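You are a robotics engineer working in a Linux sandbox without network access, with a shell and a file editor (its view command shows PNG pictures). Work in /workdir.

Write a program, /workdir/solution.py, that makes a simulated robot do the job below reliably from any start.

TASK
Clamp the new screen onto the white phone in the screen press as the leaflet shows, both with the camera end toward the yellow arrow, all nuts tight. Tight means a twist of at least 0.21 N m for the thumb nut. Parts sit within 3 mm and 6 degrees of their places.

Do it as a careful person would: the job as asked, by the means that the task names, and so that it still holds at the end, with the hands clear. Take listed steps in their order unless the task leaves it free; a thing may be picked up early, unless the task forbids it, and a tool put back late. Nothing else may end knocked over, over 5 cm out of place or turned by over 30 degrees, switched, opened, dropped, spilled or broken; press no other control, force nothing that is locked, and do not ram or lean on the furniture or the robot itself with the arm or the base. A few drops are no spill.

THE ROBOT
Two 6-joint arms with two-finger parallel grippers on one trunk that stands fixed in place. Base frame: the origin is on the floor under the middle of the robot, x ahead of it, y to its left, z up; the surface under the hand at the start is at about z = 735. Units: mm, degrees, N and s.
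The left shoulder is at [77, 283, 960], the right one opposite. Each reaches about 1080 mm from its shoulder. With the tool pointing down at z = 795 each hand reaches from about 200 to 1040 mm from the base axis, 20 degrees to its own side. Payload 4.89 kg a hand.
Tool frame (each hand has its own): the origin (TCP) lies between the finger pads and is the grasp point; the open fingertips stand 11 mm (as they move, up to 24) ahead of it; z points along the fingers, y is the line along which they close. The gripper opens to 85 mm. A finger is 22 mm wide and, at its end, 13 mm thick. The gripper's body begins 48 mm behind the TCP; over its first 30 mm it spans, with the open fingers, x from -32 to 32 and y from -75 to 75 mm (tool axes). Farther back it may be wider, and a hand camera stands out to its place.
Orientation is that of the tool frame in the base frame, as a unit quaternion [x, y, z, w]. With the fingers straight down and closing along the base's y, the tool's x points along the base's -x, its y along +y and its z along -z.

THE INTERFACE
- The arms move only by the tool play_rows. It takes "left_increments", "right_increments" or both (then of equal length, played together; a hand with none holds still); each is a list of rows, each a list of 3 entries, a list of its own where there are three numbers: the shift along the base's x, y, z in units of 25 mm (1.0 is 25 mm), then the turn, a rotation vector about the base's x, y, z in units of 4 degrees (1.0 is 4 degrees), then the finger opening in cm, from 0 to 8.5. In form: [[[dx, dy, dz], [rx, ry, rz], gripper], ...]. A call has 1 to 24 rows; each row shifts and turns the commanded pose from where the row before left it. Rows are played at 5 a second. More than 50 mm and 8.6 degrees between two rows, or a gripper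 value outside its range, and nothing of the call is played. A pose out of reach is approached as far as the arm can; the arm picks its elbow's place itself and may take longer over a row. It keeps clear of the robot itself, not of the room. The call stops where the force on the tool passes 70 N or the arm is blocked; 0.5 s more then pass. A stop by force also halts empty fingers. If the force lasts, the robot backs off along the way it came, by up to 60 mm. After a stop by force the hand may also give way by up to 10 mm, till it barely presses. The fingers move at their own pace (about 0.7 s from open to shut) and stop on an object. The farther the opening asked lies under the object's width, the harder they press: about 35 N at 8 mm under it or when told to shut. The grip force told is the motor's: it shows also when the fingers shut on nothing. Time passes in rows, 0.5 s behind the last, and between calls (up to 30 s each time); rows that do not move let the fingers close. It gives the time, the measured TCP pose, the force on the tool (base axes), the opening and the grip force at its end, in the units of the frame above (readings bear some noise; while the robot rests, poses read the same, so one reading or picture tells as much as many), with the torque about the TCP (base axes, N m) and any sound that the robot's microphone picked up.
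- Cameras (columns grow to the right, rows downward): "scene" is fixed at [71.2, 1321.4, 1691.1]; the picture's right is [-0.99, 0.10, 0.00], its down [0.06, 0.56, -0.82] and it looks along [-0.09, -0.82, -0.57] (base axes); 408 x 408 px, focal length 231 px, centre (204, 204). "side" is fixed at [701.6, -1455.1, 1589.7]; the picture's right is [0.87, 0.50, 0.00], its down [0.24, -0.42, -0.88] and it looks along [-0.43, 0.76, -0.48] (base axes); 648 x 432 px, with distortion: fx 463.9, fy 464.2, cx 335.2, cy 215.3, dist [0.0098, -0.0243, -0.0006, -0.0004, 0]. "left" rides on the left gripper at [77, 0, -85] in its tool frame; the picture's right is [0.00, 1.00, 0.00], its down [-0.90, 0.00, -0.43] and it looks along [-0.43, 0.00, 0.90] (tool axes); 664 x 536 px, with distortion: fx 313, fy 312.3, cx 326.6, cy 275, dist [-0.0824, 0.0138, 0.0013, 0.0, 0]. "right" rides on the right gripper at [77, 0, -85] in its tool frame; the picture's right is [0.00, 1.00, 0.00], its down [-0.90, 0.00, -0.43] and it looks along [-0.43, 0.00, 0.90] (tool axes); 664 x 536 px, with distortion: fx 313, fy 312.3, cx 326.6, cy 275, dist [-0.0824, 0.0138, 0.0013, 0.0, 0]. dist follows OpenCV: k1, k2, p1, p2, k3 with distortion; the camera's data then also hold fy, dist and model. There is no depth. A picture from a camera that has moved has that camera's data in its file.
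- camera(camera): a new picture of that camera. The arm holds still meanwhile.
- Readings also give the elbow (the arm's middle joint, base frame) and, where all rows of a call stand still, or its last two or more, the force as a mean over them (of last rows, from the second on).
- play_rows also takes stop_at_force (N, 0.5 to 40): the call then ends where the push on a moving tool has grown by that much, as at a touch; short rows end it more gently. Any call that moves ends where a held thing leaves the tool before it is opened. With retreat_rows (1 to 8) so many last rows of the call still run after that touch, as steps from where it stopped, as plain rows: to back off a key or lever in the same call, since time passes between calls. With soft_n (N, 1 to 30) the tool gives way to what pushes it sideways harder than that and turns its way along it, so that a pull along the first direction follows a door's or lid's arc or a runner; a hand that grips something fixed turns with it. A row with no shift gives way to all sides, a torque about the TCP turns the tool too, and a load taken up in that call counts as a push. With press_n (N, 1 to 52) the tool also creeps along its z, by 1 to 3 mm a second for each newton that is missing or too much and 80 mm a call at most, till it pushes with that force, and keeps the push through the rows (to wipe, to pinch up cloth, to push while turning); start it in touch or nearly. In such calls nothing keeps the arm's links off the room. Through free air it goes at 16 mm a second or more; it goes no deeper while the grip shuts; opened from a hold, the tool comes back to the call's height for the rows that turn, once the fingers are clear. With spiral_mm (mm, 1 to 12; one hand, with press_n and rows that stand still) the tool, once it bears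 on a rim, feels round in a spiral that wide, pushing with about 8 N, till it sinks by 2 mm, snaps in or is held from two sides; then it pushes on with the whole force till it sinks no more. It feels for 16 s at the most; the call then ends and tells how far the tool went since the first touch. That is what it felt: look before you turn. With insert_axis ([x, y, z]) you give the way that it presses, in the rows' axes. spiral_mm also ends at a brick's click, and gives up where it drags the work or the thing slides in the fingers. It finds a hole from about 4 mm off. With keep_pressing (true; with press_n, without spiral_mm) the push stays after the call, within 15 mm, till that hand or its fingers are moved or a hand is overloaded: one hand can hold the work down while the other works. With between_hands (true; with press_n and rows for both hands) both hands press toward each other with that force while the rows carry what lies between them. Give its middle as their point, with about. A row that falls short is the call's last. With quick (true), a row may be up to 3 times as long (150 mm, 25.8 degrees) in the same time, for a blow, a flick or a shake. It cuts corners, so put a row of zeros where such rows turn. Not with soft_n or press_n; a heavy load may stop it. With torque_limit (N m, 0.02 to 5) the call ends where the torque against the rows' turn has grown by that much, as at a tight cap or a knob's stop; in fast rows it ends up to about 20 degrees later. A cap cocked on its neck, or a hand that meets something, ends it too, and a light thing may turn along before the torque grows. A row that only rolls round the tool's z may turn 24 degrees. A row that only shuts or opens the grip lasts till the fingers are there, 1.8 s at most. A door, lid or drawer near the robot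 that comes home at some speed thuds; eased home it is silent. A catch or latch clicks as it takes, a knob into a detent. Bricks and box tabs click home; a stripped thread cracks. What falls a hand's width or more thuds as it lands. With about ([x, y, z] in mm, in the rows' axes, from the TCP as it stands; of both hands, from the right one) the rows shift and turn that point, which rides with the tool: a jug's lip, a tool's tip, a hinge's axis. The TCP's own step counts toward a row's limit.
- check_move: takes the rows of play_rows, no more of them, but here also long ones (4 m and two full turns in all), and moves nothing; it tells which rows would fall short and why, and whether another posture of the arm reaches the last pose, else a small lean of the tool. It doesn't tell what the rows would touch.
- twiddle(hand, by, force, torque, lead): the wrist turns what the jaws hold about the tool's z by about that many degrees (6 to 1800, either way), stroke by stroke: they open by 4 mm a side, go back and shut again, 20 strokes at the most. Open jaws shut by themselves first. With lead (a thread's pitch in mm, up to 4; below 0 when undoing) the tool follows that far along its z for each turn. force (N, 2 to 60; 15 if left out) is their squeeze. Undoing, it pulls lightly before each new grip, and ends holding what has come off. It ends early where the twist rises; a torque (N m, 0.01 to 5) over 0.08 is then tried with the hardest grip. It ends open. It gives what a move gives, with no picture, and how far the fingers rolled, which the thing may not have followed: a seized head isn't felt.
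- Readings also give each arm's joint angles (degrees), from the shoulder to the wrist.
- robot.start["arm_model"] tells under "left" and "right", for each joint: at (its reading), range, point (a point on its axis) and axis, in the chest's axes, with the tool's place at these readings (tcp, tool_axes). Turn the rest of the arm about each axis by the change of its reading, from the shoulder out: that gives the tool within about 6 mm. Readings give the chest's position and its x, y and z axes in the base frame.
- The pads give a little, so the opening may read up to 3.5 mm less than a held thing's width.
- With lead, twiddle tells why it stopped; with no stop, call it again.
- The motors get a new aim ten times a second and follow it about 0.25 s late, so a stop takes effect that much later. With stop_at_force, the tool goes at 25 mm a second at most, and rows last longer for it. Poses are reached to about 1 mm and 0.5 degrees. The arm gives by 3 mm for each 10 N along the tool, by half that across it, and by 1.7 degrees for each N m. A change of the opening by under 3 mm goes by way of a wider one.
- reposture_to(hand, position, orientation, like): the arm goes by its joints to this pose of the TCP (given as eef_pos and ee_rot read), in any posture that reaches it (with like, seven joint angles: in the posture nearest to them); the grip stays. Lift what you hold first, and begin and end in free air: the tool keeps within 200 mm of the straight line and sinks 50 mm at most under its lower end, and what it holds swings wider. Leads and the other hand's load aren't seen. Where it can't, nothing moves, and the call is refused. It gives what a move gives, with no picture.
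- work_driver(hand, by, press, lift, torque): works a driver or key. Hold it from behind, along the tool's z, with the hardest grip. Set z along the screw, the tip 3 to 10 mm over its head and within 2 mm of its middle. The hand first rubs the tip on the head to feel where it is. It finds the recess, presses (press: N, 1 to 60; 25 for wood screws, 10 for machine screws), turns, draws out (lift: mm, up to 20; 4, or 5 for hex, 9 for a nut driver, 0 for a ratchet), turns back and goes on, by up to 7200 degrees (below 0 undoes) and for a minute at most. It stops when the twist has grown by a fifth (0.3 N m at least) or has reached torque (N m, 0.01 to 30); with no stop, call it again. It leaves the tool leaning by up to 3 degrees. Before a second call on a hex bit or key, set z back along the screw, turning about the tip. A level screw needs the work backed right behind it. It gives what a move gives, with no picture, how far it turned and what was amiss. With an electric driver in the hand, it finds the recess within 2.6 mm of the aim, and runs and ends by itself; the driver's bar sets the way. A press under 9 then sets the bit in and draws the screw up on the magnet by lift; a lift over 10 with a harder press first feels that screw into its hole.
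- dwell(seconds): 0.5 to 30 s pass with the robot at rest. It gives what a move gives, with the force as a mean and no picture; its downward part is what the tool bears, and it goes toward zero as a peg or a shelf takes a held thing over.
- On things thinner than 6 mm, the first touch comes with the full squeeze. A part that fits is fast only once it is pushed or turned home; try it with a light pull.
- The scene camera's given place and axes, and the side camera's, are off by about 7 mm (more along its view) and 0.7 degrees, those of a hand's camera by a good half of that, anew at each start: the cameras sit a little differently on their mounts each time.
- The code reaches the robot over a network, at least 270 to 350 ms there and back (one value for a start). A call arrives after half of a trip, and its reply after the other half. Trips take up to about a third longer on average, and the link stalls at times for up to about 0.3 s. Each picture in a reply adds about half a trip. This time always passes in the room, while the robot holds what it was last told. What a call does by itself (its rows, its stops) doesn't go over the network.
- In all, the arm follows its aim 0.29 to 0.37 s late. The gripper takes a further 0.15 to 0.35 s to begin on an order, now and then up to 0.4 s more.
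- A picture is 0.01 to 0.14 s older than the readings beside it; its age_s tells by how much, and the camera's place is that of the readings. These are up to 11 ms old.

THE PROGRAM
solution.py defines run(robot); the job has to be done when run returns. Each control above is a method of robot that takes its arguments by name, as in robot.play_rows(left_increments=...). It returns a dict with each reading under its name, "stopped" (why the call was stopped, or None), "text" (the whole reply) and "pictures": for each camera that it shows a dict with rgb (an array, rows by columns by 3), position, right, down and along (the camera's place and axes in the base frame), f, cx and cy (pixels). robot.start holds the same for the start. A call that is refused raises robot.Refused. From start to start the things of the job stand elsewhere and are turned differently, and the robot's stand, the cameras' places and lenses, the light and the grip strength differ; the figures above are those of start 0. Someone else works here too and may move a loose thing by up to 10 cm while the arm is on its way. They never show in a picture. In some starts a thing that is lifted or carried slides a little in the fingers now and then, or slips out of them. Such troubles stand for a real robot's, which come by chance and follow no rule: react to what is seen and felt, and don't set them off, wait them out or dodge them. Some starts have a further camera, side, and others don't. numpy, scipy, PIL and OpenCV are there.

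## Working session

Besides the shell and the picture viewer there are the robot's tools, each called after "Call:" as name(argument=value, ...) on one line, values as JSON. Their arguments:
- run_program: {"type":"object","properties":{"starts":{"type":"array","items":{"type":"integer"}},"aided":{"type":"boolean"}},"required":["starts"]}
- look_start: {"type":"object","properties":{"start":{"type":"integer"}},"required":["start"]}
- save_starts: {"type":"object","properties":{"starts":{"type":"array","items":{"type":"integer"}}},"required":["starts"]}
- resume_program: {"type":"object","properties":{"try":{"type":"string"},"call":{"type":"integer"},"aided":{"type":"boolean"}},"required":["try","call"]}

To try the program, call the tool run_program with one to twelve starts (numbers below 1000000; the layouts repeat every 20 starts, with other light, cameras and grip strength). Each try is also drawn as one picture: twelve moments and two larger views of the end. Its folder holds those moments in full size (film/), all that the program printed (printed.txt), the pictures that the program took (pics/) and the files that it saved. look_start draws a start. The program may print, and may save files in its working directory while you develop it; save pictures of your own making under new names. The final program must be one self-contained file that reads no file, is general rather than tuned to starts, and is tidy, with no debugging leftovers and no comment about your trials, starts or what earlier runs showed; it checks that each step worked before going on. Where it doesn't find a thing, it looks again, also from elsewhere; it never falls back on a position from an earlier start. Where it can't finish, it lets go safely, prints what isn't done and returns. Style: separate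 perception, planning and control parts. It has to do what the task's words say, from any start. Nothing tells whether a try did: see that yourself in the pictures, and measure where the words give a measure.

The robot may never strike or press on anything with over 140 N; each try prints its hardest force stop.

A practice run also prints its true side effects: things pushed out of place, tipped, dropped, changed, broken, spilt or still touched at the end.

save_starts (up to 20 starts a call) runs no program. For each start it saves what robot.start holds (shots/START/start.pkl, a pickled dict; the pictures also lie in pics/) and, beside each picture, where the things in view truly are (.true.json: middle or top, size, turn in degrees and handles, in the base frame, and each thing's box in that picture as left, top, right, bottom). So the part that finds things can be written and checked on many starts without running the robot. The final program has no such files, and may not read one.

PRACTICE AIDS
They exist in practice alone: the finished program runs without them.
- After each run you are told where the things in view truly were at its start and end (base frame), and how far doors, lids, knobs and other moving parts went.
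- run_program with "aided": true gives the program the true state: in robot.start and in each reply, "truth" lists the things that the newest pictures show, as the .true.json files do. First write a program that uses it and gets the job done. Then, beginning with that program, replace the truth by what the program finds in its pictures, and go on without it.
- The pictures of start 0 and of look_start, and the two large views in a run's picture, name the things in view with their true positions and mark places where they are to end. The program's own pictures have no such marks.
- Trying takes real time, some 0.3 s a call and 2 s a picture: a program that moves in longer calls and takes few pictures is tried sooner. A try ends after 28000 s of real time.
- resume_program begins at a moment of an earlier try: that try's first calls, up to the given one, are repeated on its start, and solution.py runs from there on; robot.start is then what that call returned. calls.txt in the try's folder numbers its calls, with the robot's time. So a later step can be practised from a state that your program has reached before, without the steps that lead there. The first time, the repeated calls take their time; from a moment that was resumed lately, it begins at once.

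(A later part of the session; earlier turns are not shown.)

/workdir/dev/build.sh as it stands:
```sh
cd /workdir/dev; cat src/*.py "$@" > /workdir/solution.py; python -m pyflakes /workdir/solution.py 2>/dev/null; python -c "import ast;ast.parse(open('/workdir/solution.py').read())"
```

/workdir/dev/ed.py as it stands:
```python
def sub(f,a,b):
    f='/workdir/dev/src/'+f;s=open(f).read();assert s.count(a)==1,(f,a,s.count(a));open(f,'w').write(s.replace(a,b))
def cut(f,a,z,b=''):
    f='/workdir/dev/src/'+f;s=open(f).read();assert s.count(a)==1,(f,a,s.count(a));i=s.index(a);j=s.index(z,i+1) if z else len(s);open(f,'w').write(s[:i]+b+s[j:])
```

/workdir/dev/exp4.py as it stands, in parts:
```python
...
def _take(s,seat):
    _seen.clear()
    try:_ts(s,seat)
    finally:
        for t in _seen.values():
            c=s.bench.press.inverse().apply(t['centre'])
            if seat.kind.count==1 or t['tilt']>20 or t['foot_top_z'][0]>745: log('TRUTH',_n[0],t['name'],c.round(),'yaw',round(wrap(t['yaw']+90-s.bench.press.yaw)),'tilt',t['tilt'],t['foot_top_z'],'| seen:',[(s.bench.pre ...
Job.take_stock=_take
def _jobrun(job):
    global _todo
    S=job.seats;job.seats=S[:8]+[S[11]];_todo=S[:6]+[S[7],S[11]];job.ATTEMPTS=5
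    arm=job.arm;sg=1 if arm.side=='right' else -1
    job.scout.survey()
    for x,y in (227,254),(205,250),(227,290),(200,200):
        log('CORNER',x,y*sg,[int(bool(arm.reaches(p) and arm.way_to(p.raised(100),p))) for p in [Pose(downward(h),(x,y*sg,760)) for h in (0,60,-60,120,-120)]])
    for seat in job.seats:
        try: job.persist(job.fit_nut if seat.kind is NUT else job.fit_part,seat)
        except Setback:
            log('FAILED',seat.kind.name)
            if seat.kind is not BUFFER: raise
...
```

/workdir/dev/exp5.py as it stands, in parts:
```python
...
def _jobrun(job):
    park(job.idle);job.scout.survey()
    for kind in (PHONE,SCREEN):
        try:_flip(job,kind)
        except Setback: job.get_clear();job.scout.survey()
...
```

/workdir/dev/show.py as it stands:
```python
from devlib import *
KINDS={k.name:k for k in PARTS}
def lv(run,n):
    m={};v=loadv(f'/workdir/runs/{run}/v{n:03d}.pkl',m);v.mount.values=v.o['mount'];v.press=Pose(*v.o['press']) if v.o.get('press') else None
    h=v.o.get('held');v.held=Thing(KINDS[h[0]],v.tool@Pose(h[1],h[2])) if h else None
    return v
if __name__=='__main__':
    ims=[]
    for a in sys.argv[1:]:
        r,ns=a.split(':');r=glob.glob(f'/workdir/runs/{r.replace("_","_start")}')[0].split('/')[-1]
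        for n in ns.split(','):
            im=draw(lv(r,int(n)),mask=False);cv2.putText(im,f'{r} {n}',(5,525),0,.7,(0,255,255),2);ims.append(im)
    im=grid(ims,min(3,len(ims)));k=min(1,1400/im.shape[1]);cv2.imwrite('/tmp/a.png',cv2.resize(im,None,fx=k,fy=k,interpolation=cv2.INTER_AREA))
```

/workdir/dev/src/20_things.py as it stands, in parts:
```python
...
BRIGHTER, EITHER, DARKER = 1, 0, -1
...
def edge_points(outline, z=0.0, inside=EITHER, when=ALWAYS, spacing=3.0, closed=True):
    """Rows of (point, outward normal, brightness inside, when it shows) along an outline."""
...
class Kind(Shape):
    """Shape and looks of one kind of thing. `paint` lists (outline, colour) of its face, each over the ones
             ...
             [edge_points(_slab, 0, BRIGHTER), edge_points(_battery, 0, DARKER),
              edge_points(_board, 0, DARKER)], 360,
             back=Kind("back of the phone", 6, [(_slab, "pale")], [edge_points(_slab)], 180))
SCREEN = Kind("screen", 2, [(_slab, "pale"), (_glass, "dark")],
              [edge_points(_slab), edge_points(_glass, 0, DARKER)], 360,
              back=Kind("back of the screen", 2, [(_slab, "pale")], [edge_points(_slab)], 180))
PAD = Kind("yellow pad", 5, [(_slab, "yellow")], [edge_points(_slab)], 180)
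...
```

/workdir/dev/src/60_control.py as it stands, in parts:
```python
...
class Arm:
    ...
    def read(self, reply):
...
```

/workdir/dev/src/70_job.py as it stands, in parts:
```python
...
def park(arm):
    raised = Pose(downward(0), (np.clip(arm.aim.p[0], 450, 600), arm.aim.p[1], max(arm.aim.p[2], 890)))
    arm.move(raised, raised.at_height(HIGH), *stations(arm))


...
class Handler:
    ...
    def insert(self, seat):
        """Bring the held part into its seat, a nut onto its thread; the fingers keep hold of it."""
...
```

Call:
run_program(starts=[3,0], aided=true)

```text
start 3: the program ran to its end; ended at 266 s after 109 calls; force stops 0; side effects: none; picture: runs/020_start3/film.png
truly, at the start (base frame, mm): screen press base middle [382.0, 18.0, 774.0], turned -93.0 degrees; red rubber bed middle [469.0, 204.0, 744.0], turned 155.0 degrees; white phone body middle [607.0, 87.0, 745.0], turned 90.0 degrees; new screen middle [555.0, 0.0, 745.0], turned -90.0 degrees; yellow rubber pad middle [589.0, -78.0, 746.0], turned -78.0 degrees; pressure plate middle [617.0, -241.0, 745.0], turned 4.0 degrees; cross bar middle [323.0, 243.0, 741.0], turned 45.0 degrees; cross bar middle [375.0, 163.0, 741.0], turned -90.0 degrees; rubber buffer middle [367.0, 125.0, 743.0], turned -111.0 degrees; rubber buffer middle [515.0, -154.0, 743.0], turned 54.0 degrees; rubber buffer middle [509.0, 57.0, 743.0], turned -73.0 degrees; thumb nut middle [367.0, -165.0, 744.0], turned 30.0 degrees; thumb nut middle [427.0, -237.0, 744.0], turned 45.0 degrees; thumb nut middle [388.0, -92.0, 744.0], turned 83.0 degrees; thumb nut middle [310.0, -204.0, 744.0], turned -124.0 degrees; address label middle [423.0, -335.0, 810.0], turned -90.0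 degrees
truly, at the end (base frame, mm): screen press base middle [382.0, 18.0, 774.0], turned -93.0 degrees; red rubber bed middle [469.0, 204.0, 744.0], turned 155.0 degrees; white phone body middle [462.0, -113.0, 740.0], turned -180.0 degrees; new screen middle [572.0, 113.0, 744.0], turned 46.0 degrees; yellow rubber pad middle [589.0, -78.0, 746.0], turned -78.0 degrees; pressure plate middle [617.0, -241.0, 745.0], turned 4.0 degrees; cross bar middle [323.0, 243.0, 741.0], turned 45.0 degrees; cross bar middle [375.0, 163.0, 741.0], turned -90.0 degrees; rubber buffer middle [367.0, 125.0, 743.0], turned -111.0 degrees; rubber buffer middle [515.0, -154.0, 743.0], turned 54.0 degrees; rubber buffer middle [509.0, 57.0, 743.0], turned -73.0 degrees; thumb nut middle [367.0, -165.0, 744.0], turned 30.0 degrees; thumb nut middle [427.0, -237.0, 744.0], turned 45.0 degrees; thumb nut middle [388.0, -92.0, 744.0], turned 83.0 degrees; thumb nut middle [310.0, -204.0, 744.0], turned -124.0 degrees; brown mailer right front ear middle [322.0, -772.0, 738.0], turned to -0.0 degrees (shut 90.0, open 0.0)
truly, parts that move: brown mailer right front ear turns from 90 (shut) to 0 (open) degrees: -0 at the start, -0 to -0 on the way, -0 at the end
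The screen is clamped onto the phone and all four nuts are tight.

start 0: the program crashed; ended at 130 s after 66 calls; force stops 0; side effects: none; picture: runs/020_start0/film.png
truly, at the start (base frame, mm): screen press base middle [433.0, 14.0, 774.0], turned -82.0 degrees; red rubber bed middle [598.0, 200.0, 746.0], turned 90.0 degrees; white phone body middle [599.0, 58.0, 748.0], turned 2.0 degrees; new screen middle [605.0, 0.0, 745.0], turned -90.0 degrees; yellow rubber pad middle [618.0, -63.0, 747.0], turned -104.0 degrees; pressure plate middle [623.0, -183.0, 749.0], turned 106.0 degrees; cross bar middle [435.0, 211.0, 741.0], turned -99.0 degrees; cross bar middle [443.0, 143.0, 741.0], turned -102.0 degrees; rubber buffer middle [310.0, -113.0, 743.0], turned 109.0 degrees; rubber buffer middle [657.0, 125.0, 743.0], turned -123.0 degrees; rubber buffer middle [522.0, -102.0, 743.0], turned -63.0 degrees; rubber buffer middle [448.0, -183.0, 743.0], turned -50.0 degrees; thumb nut middle [326.0, 138.0, 744.0], turned -88.0 degrees; thumb nut middle [371.0, -108.0, 744.0], turned -73.0 degrees; thumb nut middle [427.0, -128.0, 744.0], turned -59.0 degrees; thumb nut middle [352.0, -172.0, 744.0], turned -12.0 degrees
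truly, at the end (base frame, mm): screen press base middle [433.0, 14.0, 774.0], turned -82.0 degrees; red rubber bed middle [598.0, 200.0, 746.0], turned 90.0 degrees; white phone body middle [482.0, -136.0, 740.0], turned -165.0 degrees; new screen middle [605.0, 0.0, 745.0], turned -90.0 degrees; yellow rubber pad middle [618.0, -63.0, 747.0], turned -104.0 degrees; pressure plate middle [623.0, -183.0, 749.0], turned 106.0 degrees; cross bar middle [435.0, 211.0, 741.0], turned -99.0 degrees; cross bar middle [443.0, 143.0, 741.0], turned -102.0 degrees; rubber buffer middle [310.0, -113.0, 743.0], turned 109.0 degrees; rubber buffer middle [657.0, 125.0, 743.0], turned -123.0 degrees; rubber buffer middle [522.0, -102.0, 743.0], turned -63.0 degrees; thumb nut middle [326.0, 138.0, 744.0], turned -88.0 degrees; thumb nut middle [371.0, -108.0, 744.0], turned -73.0 degrees; thumb nut middle [427.0, -128.0, 744.0], turned -59.0 degrees; thumb nut middle [352.0, -172.0, 744.0], turned -12.0 degrees; address label middle [473.0, -335.0, 810.0], turned -90.0 degrees
Traceback (most recent call last):
  File "solution.py", line 2225, in run
    try:_run(_R(robot))
        ~~~~^^^^^^^^^^^
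  File "solution.py", line 2155, in run
    job.run()
    ~~~~~~~^^
  File "solution.py", line 2240, in _jobrun
    try:_flip(job,kind)
        ~~~~~^^^^^^^^^^
  File "solution.py", line 2233, in _flip
    job.hand.hover(plan);job.hand.pick(plan);job.hand.set_aside(t.pose);st(arm,'tipped')
    ~~~~~~~~~~~~~~^^^^^^
  File "solution.py", line 2189, in g
    r=f(s,*a,**k)
  File "solution.py", line 1817, in hover
    self.arm.asked_opening = max(plan.opening, 30.0)
                                 ^^^^^^^^^^^^
AttributeError: 'NoneType' object has no attribute 'opening'
```

```bash
cd /workdir/dev; for s in 3 0; do grep "silh\|survey\|BACK\|SETB" ../runs/020_start$s/log.txt | cut -c1-210; done; python show.py 020_3:8,16,22 020_0:8,13,14
```

```text
  survey right pic7 press (382.4,17.9,751.0) y-2.9 t0.0 mount [-0.73 -0.3   7.14  0.02  0.06  0.04] unexpl 0
BACK phone pic 8
  silhouette phone (86.8,-127.2,-13.0) y93.0 t1.2 down=True q0.93 -> (462.1,-113.4,736.9) y90.3 t0.3 down=True q0.75
  survey right pic15 press (382.3,18.0,750.9) y-3.0 t0.0 mount [-0.73 -0.3   7.14  0.02  0.06  0.04] unexpl 0
BACK screen pic 16
  silhouette screen (185.4,104.9,-9.0) y137.8 t4.7 down=True q0.96 -> (572.4,113.1,742.5) y135.3 t5.4 down=True q0.75
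  silhouette phone (86.5,-128.1,-13.1) y93.4 t0.6 down=True q0.93 -> (462.1,-113.3,737.0) y90.3 t0.2 down=True q0.75
  survey right pic23 press (382.3,18.0,750.9) y-2.9 t0.0 mount [-0.73 -0.3   7.14  0.02  0.06  0.04] unexpl 0
  survey right pic7 press (432.2,14.3,750.4) y8.3 t0.0 mount [ 0.54 -2.22 -4.98 -0.27 -0.23  0.17] unexpl 0
BACK phone pic 8
  silhouette phone (27.2,-155.7,-13.1) y-82.7 t0.6 down=True q0.96 -> (481.9,-136.2,736.4) y-75.0 t0.2 down=True q0.75
  survey right pic15 press (432.2,14.3,750.4) y8.3 t0.0 mount [ 0.54 -2.22 -4.98 -0.27 -0.23  0.17] unexpl 0
```

View /tmp/a.png

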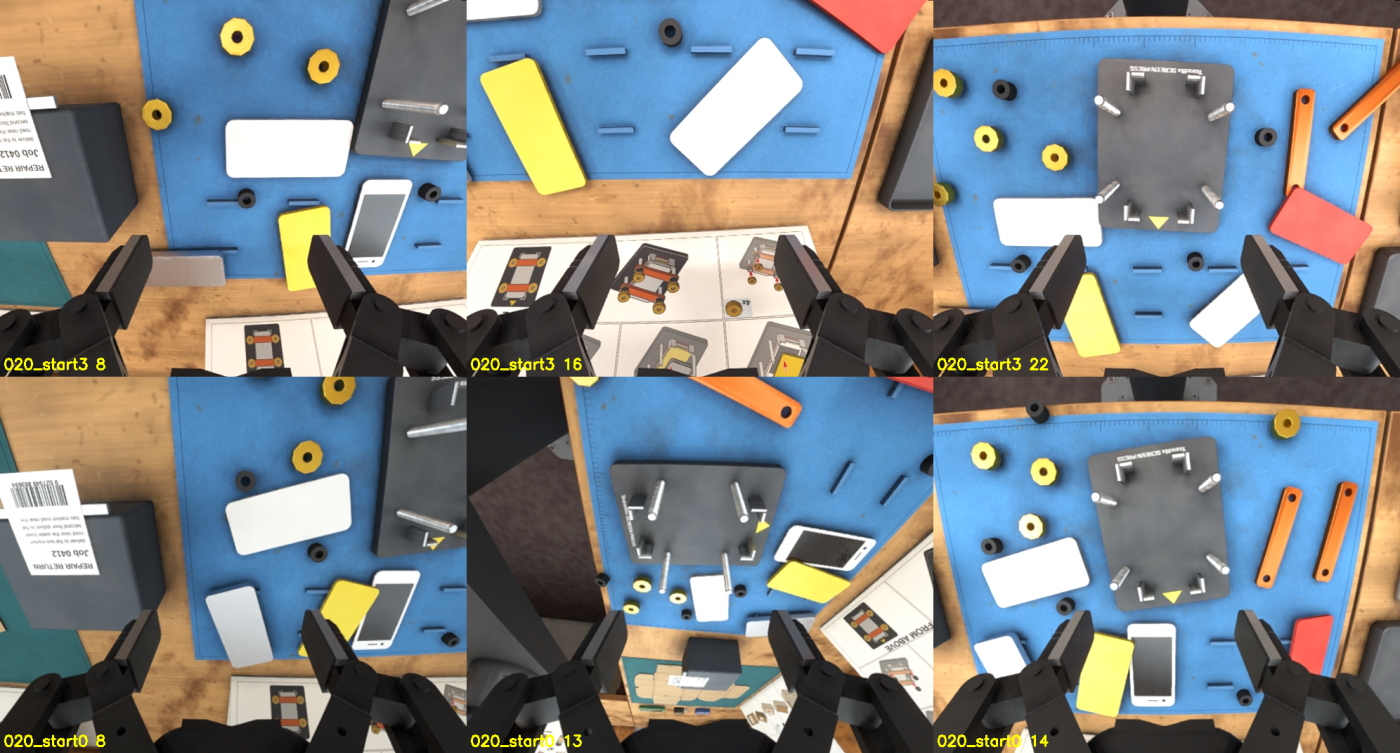

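```bash
cd /workdir/dev; python - <<'EOF'
import sys; sys.path.insert(0,'/workdir/dev')
from ed import *
T='20_things.py'
sub(T,'''edge_points(_board, 0, DARKER)], 360,
             back=Kind("back of the phone", 6, [(_slab, "pale")], [edge_points(_slab)], 180))''','''edge_points(_board, 0, DARKER)], 360,
             back=Kind("phone's back", 6, [(_slab, "pale")], [edge_points(_slab)], 180))''')
sub(T,'"back of the screen"','"screen\'s back"')
s=open('/workdir/dev/exp4.py').read()
a=s.index("    arm=job.arm;sg=");b=s.index("    for seat in job.seats:")
s=s[:a]+"    park(job.idle)\n"+s[b:]
s=s.replace("round(u.quality,2))","round(float(u.quality),2),int(u.is_face_down))")
open('/workdir/dev/exp4.py','w').write(s)
EOF
bash build.sh dbg.py; cp -r src src_v19
```

```text
(no output)
```

Call:
run_program(starts=[139,146,129,133], aided=true)

```text
start 139: the program ran to its end; ended at 2016 s after 636 calls; force stops 0; side effects: none; picture: runs/021_start139/film.png
truly, at the start (base frame, mm): screen press base middle [627.0, 0.0, 774.0], turned -90.0 degrees; red rubber bed middle [781.0, 150.0, 745.0], turned -102.0 degrees; white phone body middle [757.0, 8.0, 749.0], turned 179.0 degrees; new screen middle [805.0, 11.0, 745.0], turned -90.0 degrees; yellow rubber pad middle [830.0, -59.0, 748.0], turned 1.0 degrees; pressure plate middle [798.0, -176.0, 749.0], turned -90.0 degrees; cross bar middle [634.0, 227.0, 741.0], turned -69.0 degrees; cross bar middle [625.0, 163.0, 741.0], turned -90.0 degrees; rubber buffer middle [556.0, 121.0, 743.0], turned -151.0 degrees; rubber buffer middle [602.0, 99.0, 743.0], turned -93.0 degrees; rubber buffer middle [503.0, -67.0, 742.0], turned -70.0 degrees; rubber buffer middle [509.0, 149.0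, 743.0], turned -60.0 degrees; thumb nut middle [581.0, -171.0, 744.0], turned -36.0 degrees; thumb nut middle [680.0, -180.0, 744.0], turned 90.0 degrees; thumb nut middle [644.0, -135.0, 744.0], turned -88.0 degrees; thumb nut middle [534.0, -233.0, 744.0], turned -71.0 degrees
truly, at the end (base frame, mm): screen press base middle [627.0, 0.0, 774.0], turned -90.0 degrees; red rubber bed middle [627.0, 0.0, 753.0], turned -90.0 degrees; white phone body middle [627.0, 1.0, 757.0], turned -90.0 degrees; new screen middle [627.0, 0.0, 761.0], turned -90.0 degrees; yellow rubber pad middle [627.0, 0.0, 765.0], turned 90.0 degrees; pressure plate middle [627.0, 0.0, 772.0], turned -90.0 degrees; cross bar middle [591.0, 0.0, 781.0], turned 0.0 degrees; cross bar middle [663.0, 0.0, 781.0], turned 0.0 degrees; rubber buffer middle [591.0, -46.0, 792.0], turned -153.0 degrees; rubber buffer middle [662.0, 46.0, 791.0], turned -76.0 degrees; rubber buffer middle [591.0, 46.0, 791.0], turned -21.0 degrees; rubber buffer middle [663.0, -45.0, 791.0], turned -31.0 degrees; thumb nut middle [663.0, -46.0, 804.0], turned -102.0 degrees; thumb nut middle [591.0, -46.0, 805.0], turned -55.0 degrees; thumb nut middle [663.0, 46.0, 804.0], turned 128.0 degrees; thumb nut middle [591.0, 46.0, 804.0], turned 99.0 degrees
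Setback with the red bed: the fingers did not get down beside the red bed
Setback with the yellow pad: the left arm fell short of its goal
The screen is clamped onto the phone and all four nuts are tight.

start 146: the program ran to its end; ended at 1830 s after 677 calls; force stops 0; side effects: none; picture: runs/021_start146/film.png
truly, at the start (base frame, mm): screen press base middle [369.0, -75.0, 774.0], turned -87.0 degrees; red rubber bed middle [497.0, 99.0, 746.0], turned 79.0 degrees; white phone body middle [540.0, -105.0, 747.0], turned -95.0 degrees; new screen middle [328.0, 93.0, 746.0], turned -60.0 degrees; yellow rubber pad middle [418.0, -225.0, 743.0], turned -88.0 degrees; pressure plate middle [556.0, -267.0, 747.0], turned -10.0 degrees; cross bar middle [292.0, 120.0, 741.0], turned -90.0 degrees; cross bar middle [323.0, 73.0, 741.0], turned -89.0 degrees; rubber buffer middle [228.0, -17.0, 743.0], turned 34.0 degrees; rubber buffer middle [553.0, 1.0, 743.0], turned -120.0 degrees; rubber buffer middle [231.0, 65.0, 743.0], turned 86.0 degrees; rubber buffer middle [600.0, -168.0, 742.0], turned -38.0 degrees; thumb nut middle [315.0, -220.0, 744.0], turned -62.0 degrees; thumb nut middle [339.0, -340.0, 744.0], turned 46.0 degrees; thumb nut middle [493.0, 11.0, 744.0], turned 36.0 degrees; thumb nut middle [259.0, -271.0, 744.0], turned 56.0 degrees
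truly, at the end (base frame, mm): screen press base middle [368.0, -75.0, 774.0], turned -87.0 degrees; red rubber bed middle [368.0, -75.0, 753.0], turned 93.0 degrees; white phone body middle [369.0, -75.0, 757.0], turned -87.0 degrees; new screen middle [369.0, -75.0, 761.0], turned -87.0 degrees; yellow rubber pad middle [369.0, -75.0, 765.0], turned -87.0 degrees; pressure plate middle [368.0, -75.0, 772.0], turned -87.0 degrees; cross bar middle [333.0, -77.0, 781.0], turned 3.0 degrees; cross bar middle [403.0, -73.0, 781.0], turned 3.0 degrees; rubber buffer middle [334.0, -123.0, 792.0], turned 82.0 degrees; rubber buffer middle [329.0, -31.0, 791.0], turned -113.0 degrees; rubber buffer middle [401.0, -28.0, 791.0], turned 130.0 degrees; rubber buffer middle [406.0, -119.0, 791.0], turned 15.0 degrees; thumb nut middle [335.0, -123.0, 805.0], turned -53.0 degrees; thumb nut middle [330.0, -31.0, 804.0], turned 162.0 degrees; thumb nut middle [402.0, -28.0, 804.0], turned -102.0 degrees; thumb nut middle [406.0, -120.0, 804.0], turned -33.0 degrees
Setback with the yellow pad: the fingers did not close on the yellow pad
Setback with the yellow pad: the hand met something on its way down to the yellow pad
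The screen is clamped onto the phone and all four nuts are tight.

start 129: the program ran to its end; ended at 1664 s after 521 calls; force stops 0; side effects: none; picture: runs/021_start129/film.png
truly, at the start (base frame, mm): screen press base middle [377.0, 50.0, 774.0], turned -90.0 degrees; red rubber bed middle [555.0, 230.0, 747.0], turned -90.0 degrees; white phone body middle [581.0, 151.0, 747.0], turned -90.0 degrees; new screen middle [555.0, 50.0, 745.0], turned -90.0 degrees; yellow rubber pad middle [545.0, -5.0, 748.0], turned 45.0 degrees; pressure plate middle [534.0, -120.0, 749.0], turned -90.0 degrees; cross bar middle [367.0, 286.0, 741.0], turned 85.0 degrees; cross bar middle [371.0, 227.0, 741.0], turned -78.0 degrees; rubber buffer middle [319.0, -117.0, 743.0], turned -33.0 degrees; rubber buffer middle [465.0, 157.0, 743.0], turned 180.0 degrees; rubber buffer middle [469.0, 244.0, 743.0], turned 14.0 degrees; rubber buffer middle [374.0, 165.0, 743.0], turned -78.0 degrees; thumb nut middle [650.0, -108.0, 743.0], turned 84.0 degrees; thumb nut middle [382.0, -135.0, 744.0], turned 33.0 degrees; thumb nut middle [392.0, -67.0, 744.0], turned -113.0 degrees; thumb nut middle [343.0, -66.0, 744.0], turned -86.0 degrees
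truly, at the end (base frame, mm): screen press base middle [377.0, 50.0, 774.0], turned -90.0 degrees; red rubber bed middle [377.0, 50.0, 753.0], turned -90.0 degrees; white phone body middle [377.0, 50.0, 757.0], turned -90.0 degrees; new screen middle [377.0, 51.0, 761.0], turned -90.0 degrees; yellow rubber pad middle [377.0, 50.0, 765.0], turned 90.0 degrees; pressure plate middle [377.0, 50.0, 772.0], turned -90.0 degrees; cross bar middle [340.0, 51.0, 781.0], turned 0.0 degrees; cross bar middle [412.0, 50.0, 781.0], turned 180.0 degrees; rubber buffer middle [413.0, 5.0, 791.0], turned -36.0 degrees; rubber buffer middle [340.0, 4.0, 792.0], turned 148.0 degrees; rubber buffer middle [340.0, 96.0, 791.0], turned -37.0 degrees; rubber buffer middle [412.0, 96.0, 791.0], turned -82.0 degrees; thumb nut middle [341.0, 96.0, 804.0], turned -128.0 degrees; thumb nut middle [413.0, 4.0, 804.0], turned -32.0 degrees; thumb nut middle [413.0, 96.0, 804.0], turned 132.0 degrees; thumb nut middle [341.0, 4.0, 805.0], turned -93.0 degrees
The screen is clamped onto the phone and all four nuts are tight.

start 133: the program ran to its end; ended at 2041 s after 723 calls; force stops 0; side effects: none; picture: runs/021_start133/film.png
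truly, at the start (base frame, mm): screen press base middle [390.0, -41.0, 774.0], turned -91.0 degrees; red rubber bed middle [502.0, 155.0, 744.0], turned -60.0 degrees; white phone body middle [555.0, 40.0, 747.0], turned -90.0 degrees; new screen middle [555.0, -50.0, 745.0], turned -90.0 degrees; yellow rubber pad middle [574.0, -120.0, 746.0], turned 87.0 degrees; pressure plate middle [572.0, -243.0, 749.0], turned 63.0 degrees; cross bar middle [375.0, 165.0, 741.0], turned -90.0 degrees; cross bar middle [354.0, 96.0, 741.0], turned -86.0 degrees; rubber buffer middle [257.0, 72.0, 742.0], turned 145.0 degrees; rubber buffer middle [292.0, 156.0, 743.0], turned 172.0 degrees; rubber buffer middle [304.0, -194.0, 743.0], turned 6.0 degrees; rubber buffer middle [443.0, 63.0, 743.0], turned 17.0 degrees; thumb nut middle [316.0, -146.0, 744.0], turned 15.0 degrees; thumb nut middle [372.0, -231.0, 744.0], turned -38.0 degrees; thumb nut middle [428.0, -153.0, 744.0], turned -17.0 degrees; thumb nut middle [446.0, -206.0, 744.0], turned -102.0 degrees
truly, at the end (base frame, mm): screen press base middle [389.0, -41.0, 774.0], turned -91.0 degrees; red rubber bed middle [389.0, -41.0, 753.0], turned -91.0 degrees; white phone body middle [390.0, -42.0, 757.0], turned -91.0 degrees; new screen middle [389.0, -41.0, 761.0], turned -91.0 degrees; yellow rubber pad middle [389.0, -41.0, 765.0], turned 89.0 degrees; pressure plate middle [389.0, -41.0, 772.0], turned 89.0 degrees; cross bar middle [353.0, -40.0, 781.0], turned -1.0 degrees; cross bar middle [426.0, -43.0, 781.0], turned -1.0 degrees; rubber buffer middle [354.0, 5.0, 791.0], turned -156.0 degrees; rubber buffer middle [424.0, -88.0, 791.0], turned -160.0 degrees; rubber buffer middle [352.0, -86.0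, 791.0], turned 21.0 degrees; rubber buffer middle [426.0, 4.0, 791.0], turned 18.0 degrees; thumb nut middle [426.0, 4.0, 804.0], turned -126.0 degrees; thumb nut middle [354.0, 5.0, 804.0], turned -160.0 degrees; thumb nut middle [352.0, -87.0, 804.0], turned -43.0 degrees; thumb nut middle [424.0, -88.0, 804.0], turned 169.0 degrees
Setback with the red bed: the red bed slipped out of the fingers
Setback with the red bed: the red bed sits too far askew in the fingers
Setback with the phone: the phone slipped out of the fingers
The screen is clamped onto the phone and all four nuts are tight.
```

```bash
cd /workdir/dev; for s in 139 146 133; do echo "#### $s"; grep -v "^      " ../runs/021_start$s/log.txt | grep -B9 -A4 "SETBACK\|^ARM" | cut -c1-200; done
```

```text
#### 139
ARM right
== fit_part red bed #2 t=0.0
  silhouette screen (183.6,8.3,-7.8) y-171.0 t2.9 down=False q0.35 -> None
  survey right pic7 press (627.0,0.4,750.9) y-0.0 t0.0 mount [ 1.09  1.74 -5.22 -0.1   0.25 -0.77] unexpl 2922
ARM left
  silhouette screen (179.2,11.8,-6.5) y-0.1 t1.4 down=False q0.37 -> None
  survey left pic14 press (627.1,0.4,750.8) y-0.0 t0.0 mount [ 7.78 -0.2  -0.77 -0.07  0.28 -0.19] unexpl 3057
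  hover pic15 red bed (780.6,149.9,746.9) y168.1 t10.9 h-12 tilt0 Grasp c8.2
    glance pic15 n=14
  Grasp red bed (780.6,150.1,746.9) y168.1 t10.9 q1.00 h-12 [12.   -0.47  9.6 ] tilt0 open70 depth4.4 cost8.1
  [  touch4 left 3.3] #58 t=141.1 (792.8,147.8,759.8) y167.7 t0.1 F[ 0.1 -1.6 -0.1] w=70.6 g=0.4 stopped in row 2 (left hand): the force on the tool changed  
!! SETBACK #58 pic15 q[0.09, 0.23, 0.11, 0.09] the fingers did not get down beside the red bed
  [TAKE STOCK] #58 t=141.1 (792.8,147.8,759.8) y167.7 t0.1 F[ 0.1 -1.6 -0.1] w=70.6 g=0.4 stopped in row 2 (left hand): the force on the tool changed  
  silhouette screen (179.2,11.9,-8.0) y0.3 t3.7 down=False q0.35 -> None
  survey left pic22 press (627.0,0.3,750.8) y-0.0 t0.0 mount [ 7.78 -0.2  -0.77 -0.07  0.28 -0.19] unexpl 3030
  hover pic23 red bed (780.7,149.9,746.8) y168.1 t11.0 h-12 tilt0 Push c6.7
--
  Grasp phone (760.8,65.3,751.5) y-91.4 t1.7 q0.92 h-91 [-12.     0.    13.96] tilt0 open70 depth5.5 cost7.0
  [down dz=[-0.4  -0.17 -0.29]] #139 t=329.8 (760.9,76.9,764.0) y88.4 t0.2 F[-0.1 -0.4 -0.1] w=70.2 g=0.1  
  [picked] #141 t=333.6 (760.9,77.2,773.1) y88.5 t0.4 F[-0.2  0.3 -0.8] w=58.1 g=25.4  
  aim pic32 held [-12.57   0.19  13.07] d[0.87 0.19 1.29][-0.08 -1.64 -0.01] q[0.97, 0.9] dpress [-0.22  0.14  0.  ]
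  aim pic33 held [-12.51   0.19  13.06] d[-0.05 -0.    0.01][-0.07  0.19 -0.01] q[0.96, 0.73] dpress [ 0.19 -0.11  0.  ]
  [pushed [0.4  0.36 0.21]] #148 t=346.9 (615.0,0.5,775.1) y180.0 t0.4 F[-1.1  0.8  5.6] w=58.1 g=25.7  
  seat pic34 q0.98 (0.0,0.2,0.5) y0.1 t0.0
== fit_part screen #151 t=351.6
  survey left pic41 press (627.1,0.4,750.8) y-0.0 t0.0 mount [ 7.78 -0.2  -0.77 -0.07  0.28 -0.19] unexpl 0
ARM right
  survey right pic48 press (627.1,0.4,750.8) y-0.1 t0.0 mount [ 1.09  1.74 -5.22 -0.1   0.25 -0.77] unexpl 0
  hover pic49 yellow pad (829.8,-58.6,749.9) y91.5 t1.1 h92 tilt0 Grasp c1.0
    glance pic49 n=13
  Grasp yellow pad (829.8,-58.8,749.9) y91.6 t1.1 q1.00 h92 [ 0.    0.   14.96] tilt0 open70 depth4.5 cost1.0
--
  [down dz=[0.52 0.57 0.25]] #226 t=507.9 (805.8,23.4,756.5) y174.2 t1.6 F[0.1 0.8 0.5] w=69.9 g=0.1  
  [picked] #228 t=511.6 (805.6,21.9,766.5) y174.2 t1.6 F[0.1 1.  0. ] w=57.0 g=20.7  
  aim pic52 held [-0.04  0.18 12.28] d[-0.48  0.03 -0.15][-0.15  0.33  0.15] q[1.0, 0.92] dpress [0.19 0.01 0.  ]
  aim pic53 held [ 0.03  0.21 12.21] d[-0.06  0.01  0.07][-0.03  0.01 -0.02] q[1.0, 0.86] dpress [-0.01  0.    0.  ]
    settle n=6 [ 0.1  -0.59 -0.53]
  [guides pic54 caught=False q[0.86, 1.0] [ 0.07 -0.08 -0.02]] #241 t=529.4 (627.0,0.4,787.2) y179.9 t0.3 F[-0.1  0.   0.5] w=57.0 g=18.4  
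  [pushed [-0.2  -0.09 -0.13]] #242 t=532.1 (627.1,0.3,781.1) y179.9 t0.3 F[-1.4 -0.8  5.9] w=57.0 g=18.7  
  seat pic55 q1.00 (0.0,0.1,0.5) y-0.0 t0.1
== fit_part yellow pad #245 t=536.8
ARM left
!! SETBACK #253 pic55 q[0.86, 1.0, 0.9, 1.0] the left arm fell short of its goal
  [TAKE STOCK] #253 t=561.1 (663.4,-121.4,1070.5) y180.0 t9.5 F[-0.4  0.8  0.3] w=85.1 g=0.0  
  survey left pic62 press (627.1,0.4,750.8) y-0.0 t0.0 mount [ 7.78 -0.2  -0.77 -0.07  0.28 -0.19] unexpl 0
  hover pic63 yellow pad (732.1,134.7,742.6) y89.9 t0.3 h-90 tilt0 Grasp c1.0
    glance pic63 n=12
  Grasp yellow pad (732.2,135.2,742.6) y90.0 t0.3 q1.00 h-90 [ 0.    0.   14.96] tilt0 open70 depth4.5 cost1.0
  [down dz=[ 0.34  0.26 -0.19]] #284 t=618.5 (732.5,135.5,756.9) y90.2 t0.0 F[ 0.7  1.1 -0.2] w=70.4 g=0.1  
  [picked] #286 t=622.2 (732.1,134.7,766.7) y90.2 t0.0 F[ 0.2  0.7 -0.9] w=58.1 g=26.6  
  aim pic64 held [-0.06  0.15 15.59] d[ 0.28 -0.15 -0.24][-0.06  0.32 -0.15] q[1.0, 0.88] dpress [ 0.15 -0.21  0.  ]
  aim pic65 held [-0.57  0.1  15.64] d[-0.51  0.05 -0.05][ 0.14 -0.39 -0.07] q[0.93, 0.83] dpress [0.01 0.18 0.  ]
  [pushed [ 0.43 -0.13 -0.23]] #293 t=634.8 (627.1,0.1,784.2) y-179.8 t0.1 F[-2.   0.2  3.3] w=58.1 g=26.1  
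  seat pic66 q0.98 (0.1,-0.2,0.4) y0.0 t0.0
== fit_part pressure plate #296 t=639.5
ARM right
  survey right pic73 press (626.9,0.5,750.8) y-0.0 t0.0 mount [ 1.09  1.74 -5.22 -0.1   0.25 -0.77] unexpl 0
  hover pic74 pressure plate (797.9,-176.3,753.3) y0.3 t0.5 h0 tilt0 Grasp c0.5
    glance pic74 n=11
  Grasp pressure plate (798.0,-176.4,753.3) y0.1 t0.5 q1.00 h0 [0.   0.   9.96] tilt0 open70 depth9.5 cost0.5
#### 146
ARM right
== fit_part red bed #2 t=0.0
  silhouette cross bar (-66.3,198.9,-12.7) y-1.5 t1.9 down=True q0.43 -> None
  survey right pic7 press (368.4,-75.2,750.9) y2.9 t0.0 mount [-4.7  -4.21 -4.18 -0.35  0.03 -0.1 ] unexpl 2160
  hover pic8 red bed (497.1,99.3,748.5) y169.9 t10.4 h-10 tilt5 Grasp c3.2
--
  aim pic18 held [-0.21  0.13 17.79] d[-0.16 -0.03  0.08][-0.21 -0.01 -0.14] q[0.98, 0.89] dpress [-0.2   0.46  0.  ]
  [guides pic19 caught=False q[0.89, 1.0] [ 0.06  0.   -0.02]] #95 t=177.0 (368.5,-75.4,787.8) y-177.1 t0.1 F[-0.2 -0.1 -0.2] w=58.1 g=33.4  
  [pushed [-0.03  0.03  0.15]] #96 t=179.5 (368.4,-75.0,781.8) y-177.3 t0.3 F[-2.2  0.2  5.3] w=58.1 g=33.5  
  seat pic20 q1.00 (0.1,-0.0,0.3) y-0.1 t0.1
== fit_part yellow pad #99 t=184.1
  hover pic21 yellow pad (417.7,-224.4,745.3) y2.0 t3.7 h2 tilt4 Grasp c1.0
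    glance pic21 n=10
  Grasp yellow pad (417.3,-224.7,745.3) y1.9 t3.7 q0.97 h2 [ 0.    0.   14.96] tilt4 open70 depth4.5 cost1.0
  [down dz=[-0.26 -0.17  0.15]] #109 t=202.5 (416.6,-224.8,760.1) y-177.7 t3.4 F[ 0.5 -0.3  1.1] w=70.3 g=0.0  
!! SETBACK #111 pic21 q[0.12, 0.06, 0.28, 0.24] the fingers did not close on the yellow pad
  [TAKE STOCK] #111 t=206.8 (416.5,-224.9,760.1) y-177.7 t3.4 F[-0.1 -0.3 -0.3] w=70.3 g=0.1  
  survey right pic28 press (368.4,-75.1,750.9) y2.9 t0.0 mount [-4.7  -4.21 -4.18 -0.35  0.03 -0.1 ] unexpl 0
  hover pic29 yellow pad (433.1,-307.0,745.8) y174.7 t4.3 h-5 tilt4 Grasp c5.3
    glance pic29 n=12
  Grasp yellow pad (433.3,-306.9,745.9) y174.6 t4.3 q0.98 h-5 [ 0.    0.   14.96] tilt4 open70 depth4.5 cost5.3
  [  touch5 left 11.8] #141 t=260.4 (431.9,-305.9,783.1) y174.4 t4.3 F[1.1 0.9 1.6] w=70.5 g=0.3 stopped in row 3 (right hand): the force on the tool changed 
!! SETBACK #141 pic29 q[0.87, 0.98, 0.95, 0.88] the hand met something on its way down to the yellow pad
  [TAKE STOCK] #141 t=260.4 (431.9,-305.9,783.1) y174.4 t4.3 F[1.1 0.9 1.6] w=70.5 g=0.3 stopped in row 3 (right hand): the force on the tool changed 
  survey right pic36 press (368.4,-75.0,750.9) y2.9 t0.0 mount [-4.7  -4.21 -4.18 -0.35  0.03 -0.1 ] unexpl 0
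    check_move: right hand would fall short: row 7 (row 7: the arm would meet the robot's body; short by 27.0 mm and 0.0 degre
    check_move: right hand would fall short: row 5 (row 5: the arm would meet the robot's body; short by 25.0 mm and 0.0 degre
#### 133
ARM right
    off #2 [ 1.5 -3.1  1.5] F[-0.7  0.3  0.4]
== fit_part red bed #2 t=0.0
    off #13 [-0.06  3.5   0.2 ] F[-0.5  0.4  1.4]
  survey right pic7 press (389.2,-41.3,750.2) y-1.4 t0.0 mount [ 3.18 -1.81  4.44 -0.44 -0.24  0.33] unexpl 0
  hover pic8 red bed (501.2,155.3,745.8) y29.5 t9.2 h30 tilt9 Grasp c4.7
    glance pic8 n=15
  Grasp red bed (501.0,155.3,745.8) y29.7 t9.2 q1.00 h30 [ 0.    0.   16.83] tilt9 open70 depth2.6 cost4.7
  [  touch4 left 2.2] #34 t=71.7 (499.3,157.7,760.1) y-150.6 t9.3 F[-0.1  0.6  1.3] w=70.3 g=0.8 stopped in row 2 (right hand): the force on the tool changed 
  [down dz=[0.09 0.52 0.45]] #35 t=73.2 (499.3,157.9,761.9) y-150.6 t9.4 F[0.5 0.5 0.1] w=70.3 g=0.1  
  [picked] #37 t=77.3 (500.2,157.7,772.0) y-150.1 t9.1 F[ 0.1  0.9 -0.5] w=58.2 g=23.3  
!! SETBACK #39 pic8 q[0.99, 1.0, 0.98, 0.95] the red bed slipped out of the fingers
  [TAKE STOCK] #39 t=81.4 (390.4,-43.9,851.9) y178.5 t0.3 F[-0.5  0.1  0.1] w=47.2 g=0.1 stopped in row 11 (right hand): the held thing left the tool; the commanded pose is now the measured one 
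    off #57 [ 0.69 -4.54 -1.21] F[-0.1  0.5  0.2]
  silhouette red bed (-2.4,-6.4,9.6) y177.9 t24.4 down=True q0.81 -> (389.3,-46.8,765.1) y175.8 t20.9 down=False q0.81
  survey right pic15 press (389.2,-41.4,750.2) y-1.4 t0.0 mount [ 3.18 -1.81  4.44 -0.44 -0.24  0.33] unexpl 0
--
  [picked] #78 t=164.7 (389.2,-44.2,786.8) y175.5 t10.1 F[ 0.2  0.6 -0.1] w=56.9 g=18.7  
  aim pic17 held [ 0.39  0.54 10.72] d[-0.   -0.04 -0.58][1.68 0.68 0.26] q[0.93, 0.93] dpress [-0.07  0.05 -0.  ]
  aim pic18 held [ 0.54  0.53 10.51] d[0.15 0.07 0.2 ][0.36 0.1  0.03] q[0.91, 0.81] dpress [-0.02 -0.   -0.  ]
    settle n=6 [ 0.59  0.35 -1.12]
  [  touch10 left 8.7] #91 t=184.4 (389.8,-41.2,780.3) y178.4 t0.1 F[-1.4  0.   0.4] w=56.9 g=18.1 stopped in row 4 (right hand): the force on the tool changed 
  [pushed [-0.11 -0.05  6.18]] #91 t=184.4 (389.8,-41.2,780.3) y178.4 t0.1 F[-1.4  0.   0.4] w=56.9 g=18.1 stopped in row 4 (right hand): the force on the tool changed 
  aim pic19 held [ 0.24  0.22 11.17] d[-0.29  0.11 -0.73][ 0.3   5.91 -0.69] q[0.8, 0.81] dpress [ 0.16 -0.01 -0.  ]
  [  touch10 left 12.9] #97 t=194.7 (392.4,-41.5,785.2) y178.8 t6.7 F[-1.1 -1.8  0.3] w=56.0 g=16.4 stopped in row 4 (right hand): the force on the tool changed 
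  [pushed [ 0.32 -0.64 10.43]] #97 t=194.7 (392.4,-41.5,785.2) y178.8 t6.7 F[-1.1 -1.8  0.3] w=56.0 g=16.4 stopped in row 4 (right hand): the force on the tool changed 
!! SETBACK #100 pic20 q[0.81, 0.51, 0.96, 0.82] the red bed sits too far askew in the fingers
  [TAKE STOCK] #100 t=198.7 (392.4,-41.1,801.6) y179.8 t6.8 F[ 0.4 -0.1 -1.2] w=56.0 g=13.8  
  [  touch4 left 3.2] #106 t=214.2 (481.3,143.5,761.0) y-146.5 t16.1 F[ 0.3 -0.8  0.4] w=55.6 g=14.0 stopped in row 2 (right hand): the force on the tool changed 
  set aside (477.9,141.8,751.4) y-143.6 t22.5
  survey right pic27 press (389.3,-41.4,750.2) y-1.4 t0.0 mount [ 3.18 -1.81  4.44 -0.44 -0.24  0.33] unexpl 0
--
  [  touch10 left 2.6] #152 t=296.9 (389.0,-41.2,771.5) y178.7 t0.1 F[-1.1  0.3 -0.3] w=58.0 g=23.3 stopped in row 14 (right hand): the force on the tool change 
  [pushed [-0.37  0.08  0.05]] #152 t=296.9 (389.0,-41.2,771.5) y178.7 t0.1 F[-1.1  0.3 -0.3] w=58.0 g=23.3 stopped in row 14 (right hand): the force on the tool change 
  seat pic31 q1.00 (0.1,0.1,-0.2) y-0.1 t0.0
== fit_part phone #155 t=301.2
  hover pic32 phone (554.3,40.4,749.3) y0.1 t0.7 h0 tilt0 Grasp c0.8
    glance pic32 n=14
  Grasp phone (554.6,40.2,749.3) y0.0 t0.7 q1.00 h0 [ 0.    0.   13.96] tilt0 open70 depth5.5 cost0.8
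  [down dz=[ 0.59 -0.31 -1.32]] #167 t=322.4 (554.0,39.9,764.5) y179.8 t0.1 F[-0.9  0.5 -0.3] w=69.9 g=0.1  
  [picked] #169 t=326.0 (555.3,40.5,771.8) y179.8 t0.1 F[-0.2  0.2 -0.7] w=58.0 g=19.7  
!! SETBACK #171 pic32 q[1.0, 1.0, 0.87, 1.0] the phone slipped out of the fingers
  [TAKE STOCK] #171 t=328.4 (526.5,23.1,829.3) y179.7 t0.0 F[ 1.9  1.2 -1.4] w=49.1 g=0.1 stopped in row 5 (right hand): the held thing left the tool; the commanded pose is now the measured one 
  survey right pic39 press (389.2,-41.4,750.2) y-1.3 t0.0 mount [ 3.18 -1.81  4.44 -0.44 -0.24  0.33] unexpl 0
  hover pic40 phone (538.9,25.4,749.4) y6.4 t0.4 h6 tilt0 Grasp c1.3
    glance pic40 n=14
```

```bash
cd /workdir; ls; ls dev dev/src; wc -l dev/src/*; ls runs | tail -20
```

```text
dev
pics
runs
shots
solution.py
start0
dev:
a.txt
b.txt
base.py
build.sh
collect.py
collect2.py
cols.pkl
core0.py
dbg.py
devlib.py
diag.py
draft.py
ed.py
exp2.py
exp2b.py
exp3.py
exp4.py
exp5.py
exp_track.py
geo0.py
layouts.png
layouts.py
lost.py
lost2.py
m2.py
m3.py
m_press.py
o.png
rep.sh
resume.py
sheet.py
sheet0.png
sheet1.png
sheet2.png
sheet3.png
show.py
src
src_v10
src_v12
src_v16
src_v17
src_v19
starts.txt
t1.py
t10.py
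t11.py
t12.py
t13.py
t14.py
t15.py
t16.py
t17.py
t18.py
t2.py
t20.py
t21.py
t22.py
t23.py
t24.py
t25.py
t26.py
t27.py
t28.py
t29.py
t3.py
t30.py
t31.py
t32.py
t33.py
t34.py
t35.py
t36.py
t37.py
t38.py
t39.py
t4.py
t40.py
t41.py
t42.py
t43.py
t44.py
t45.py
t46.py
t47.py
t48.py
t49.py
t5.py
t6.py
t7.py
t8.py
t9.py
v.png
v2.png
x0.npy

dev/src:
10_geometry.py
20_things.py
30_view.py
40_find.py
45_bench.py
50_plan.py
60_control.py
70_job.py
   115 dev/src/10_geometry.py
   263 dev/src/20_things.py
   158 dev/src/30_view.py
   304 dev/src/40_find.py
   250 dev/src/45_bench.py
   406 dev/src/50_plan.py
   232 dev/src/60_control.py
   435 dev/src/70_job.py
  2163 total
018_start120
018_start121
018_start123
018_start124
018_start125
018_start127
018_start129
018_start130
018_start133
018_start139
018_start146
018_start151
019_start3
019_start5
020_start0
020_start3
021_start129
021_start133
021_start139
021_start146
```

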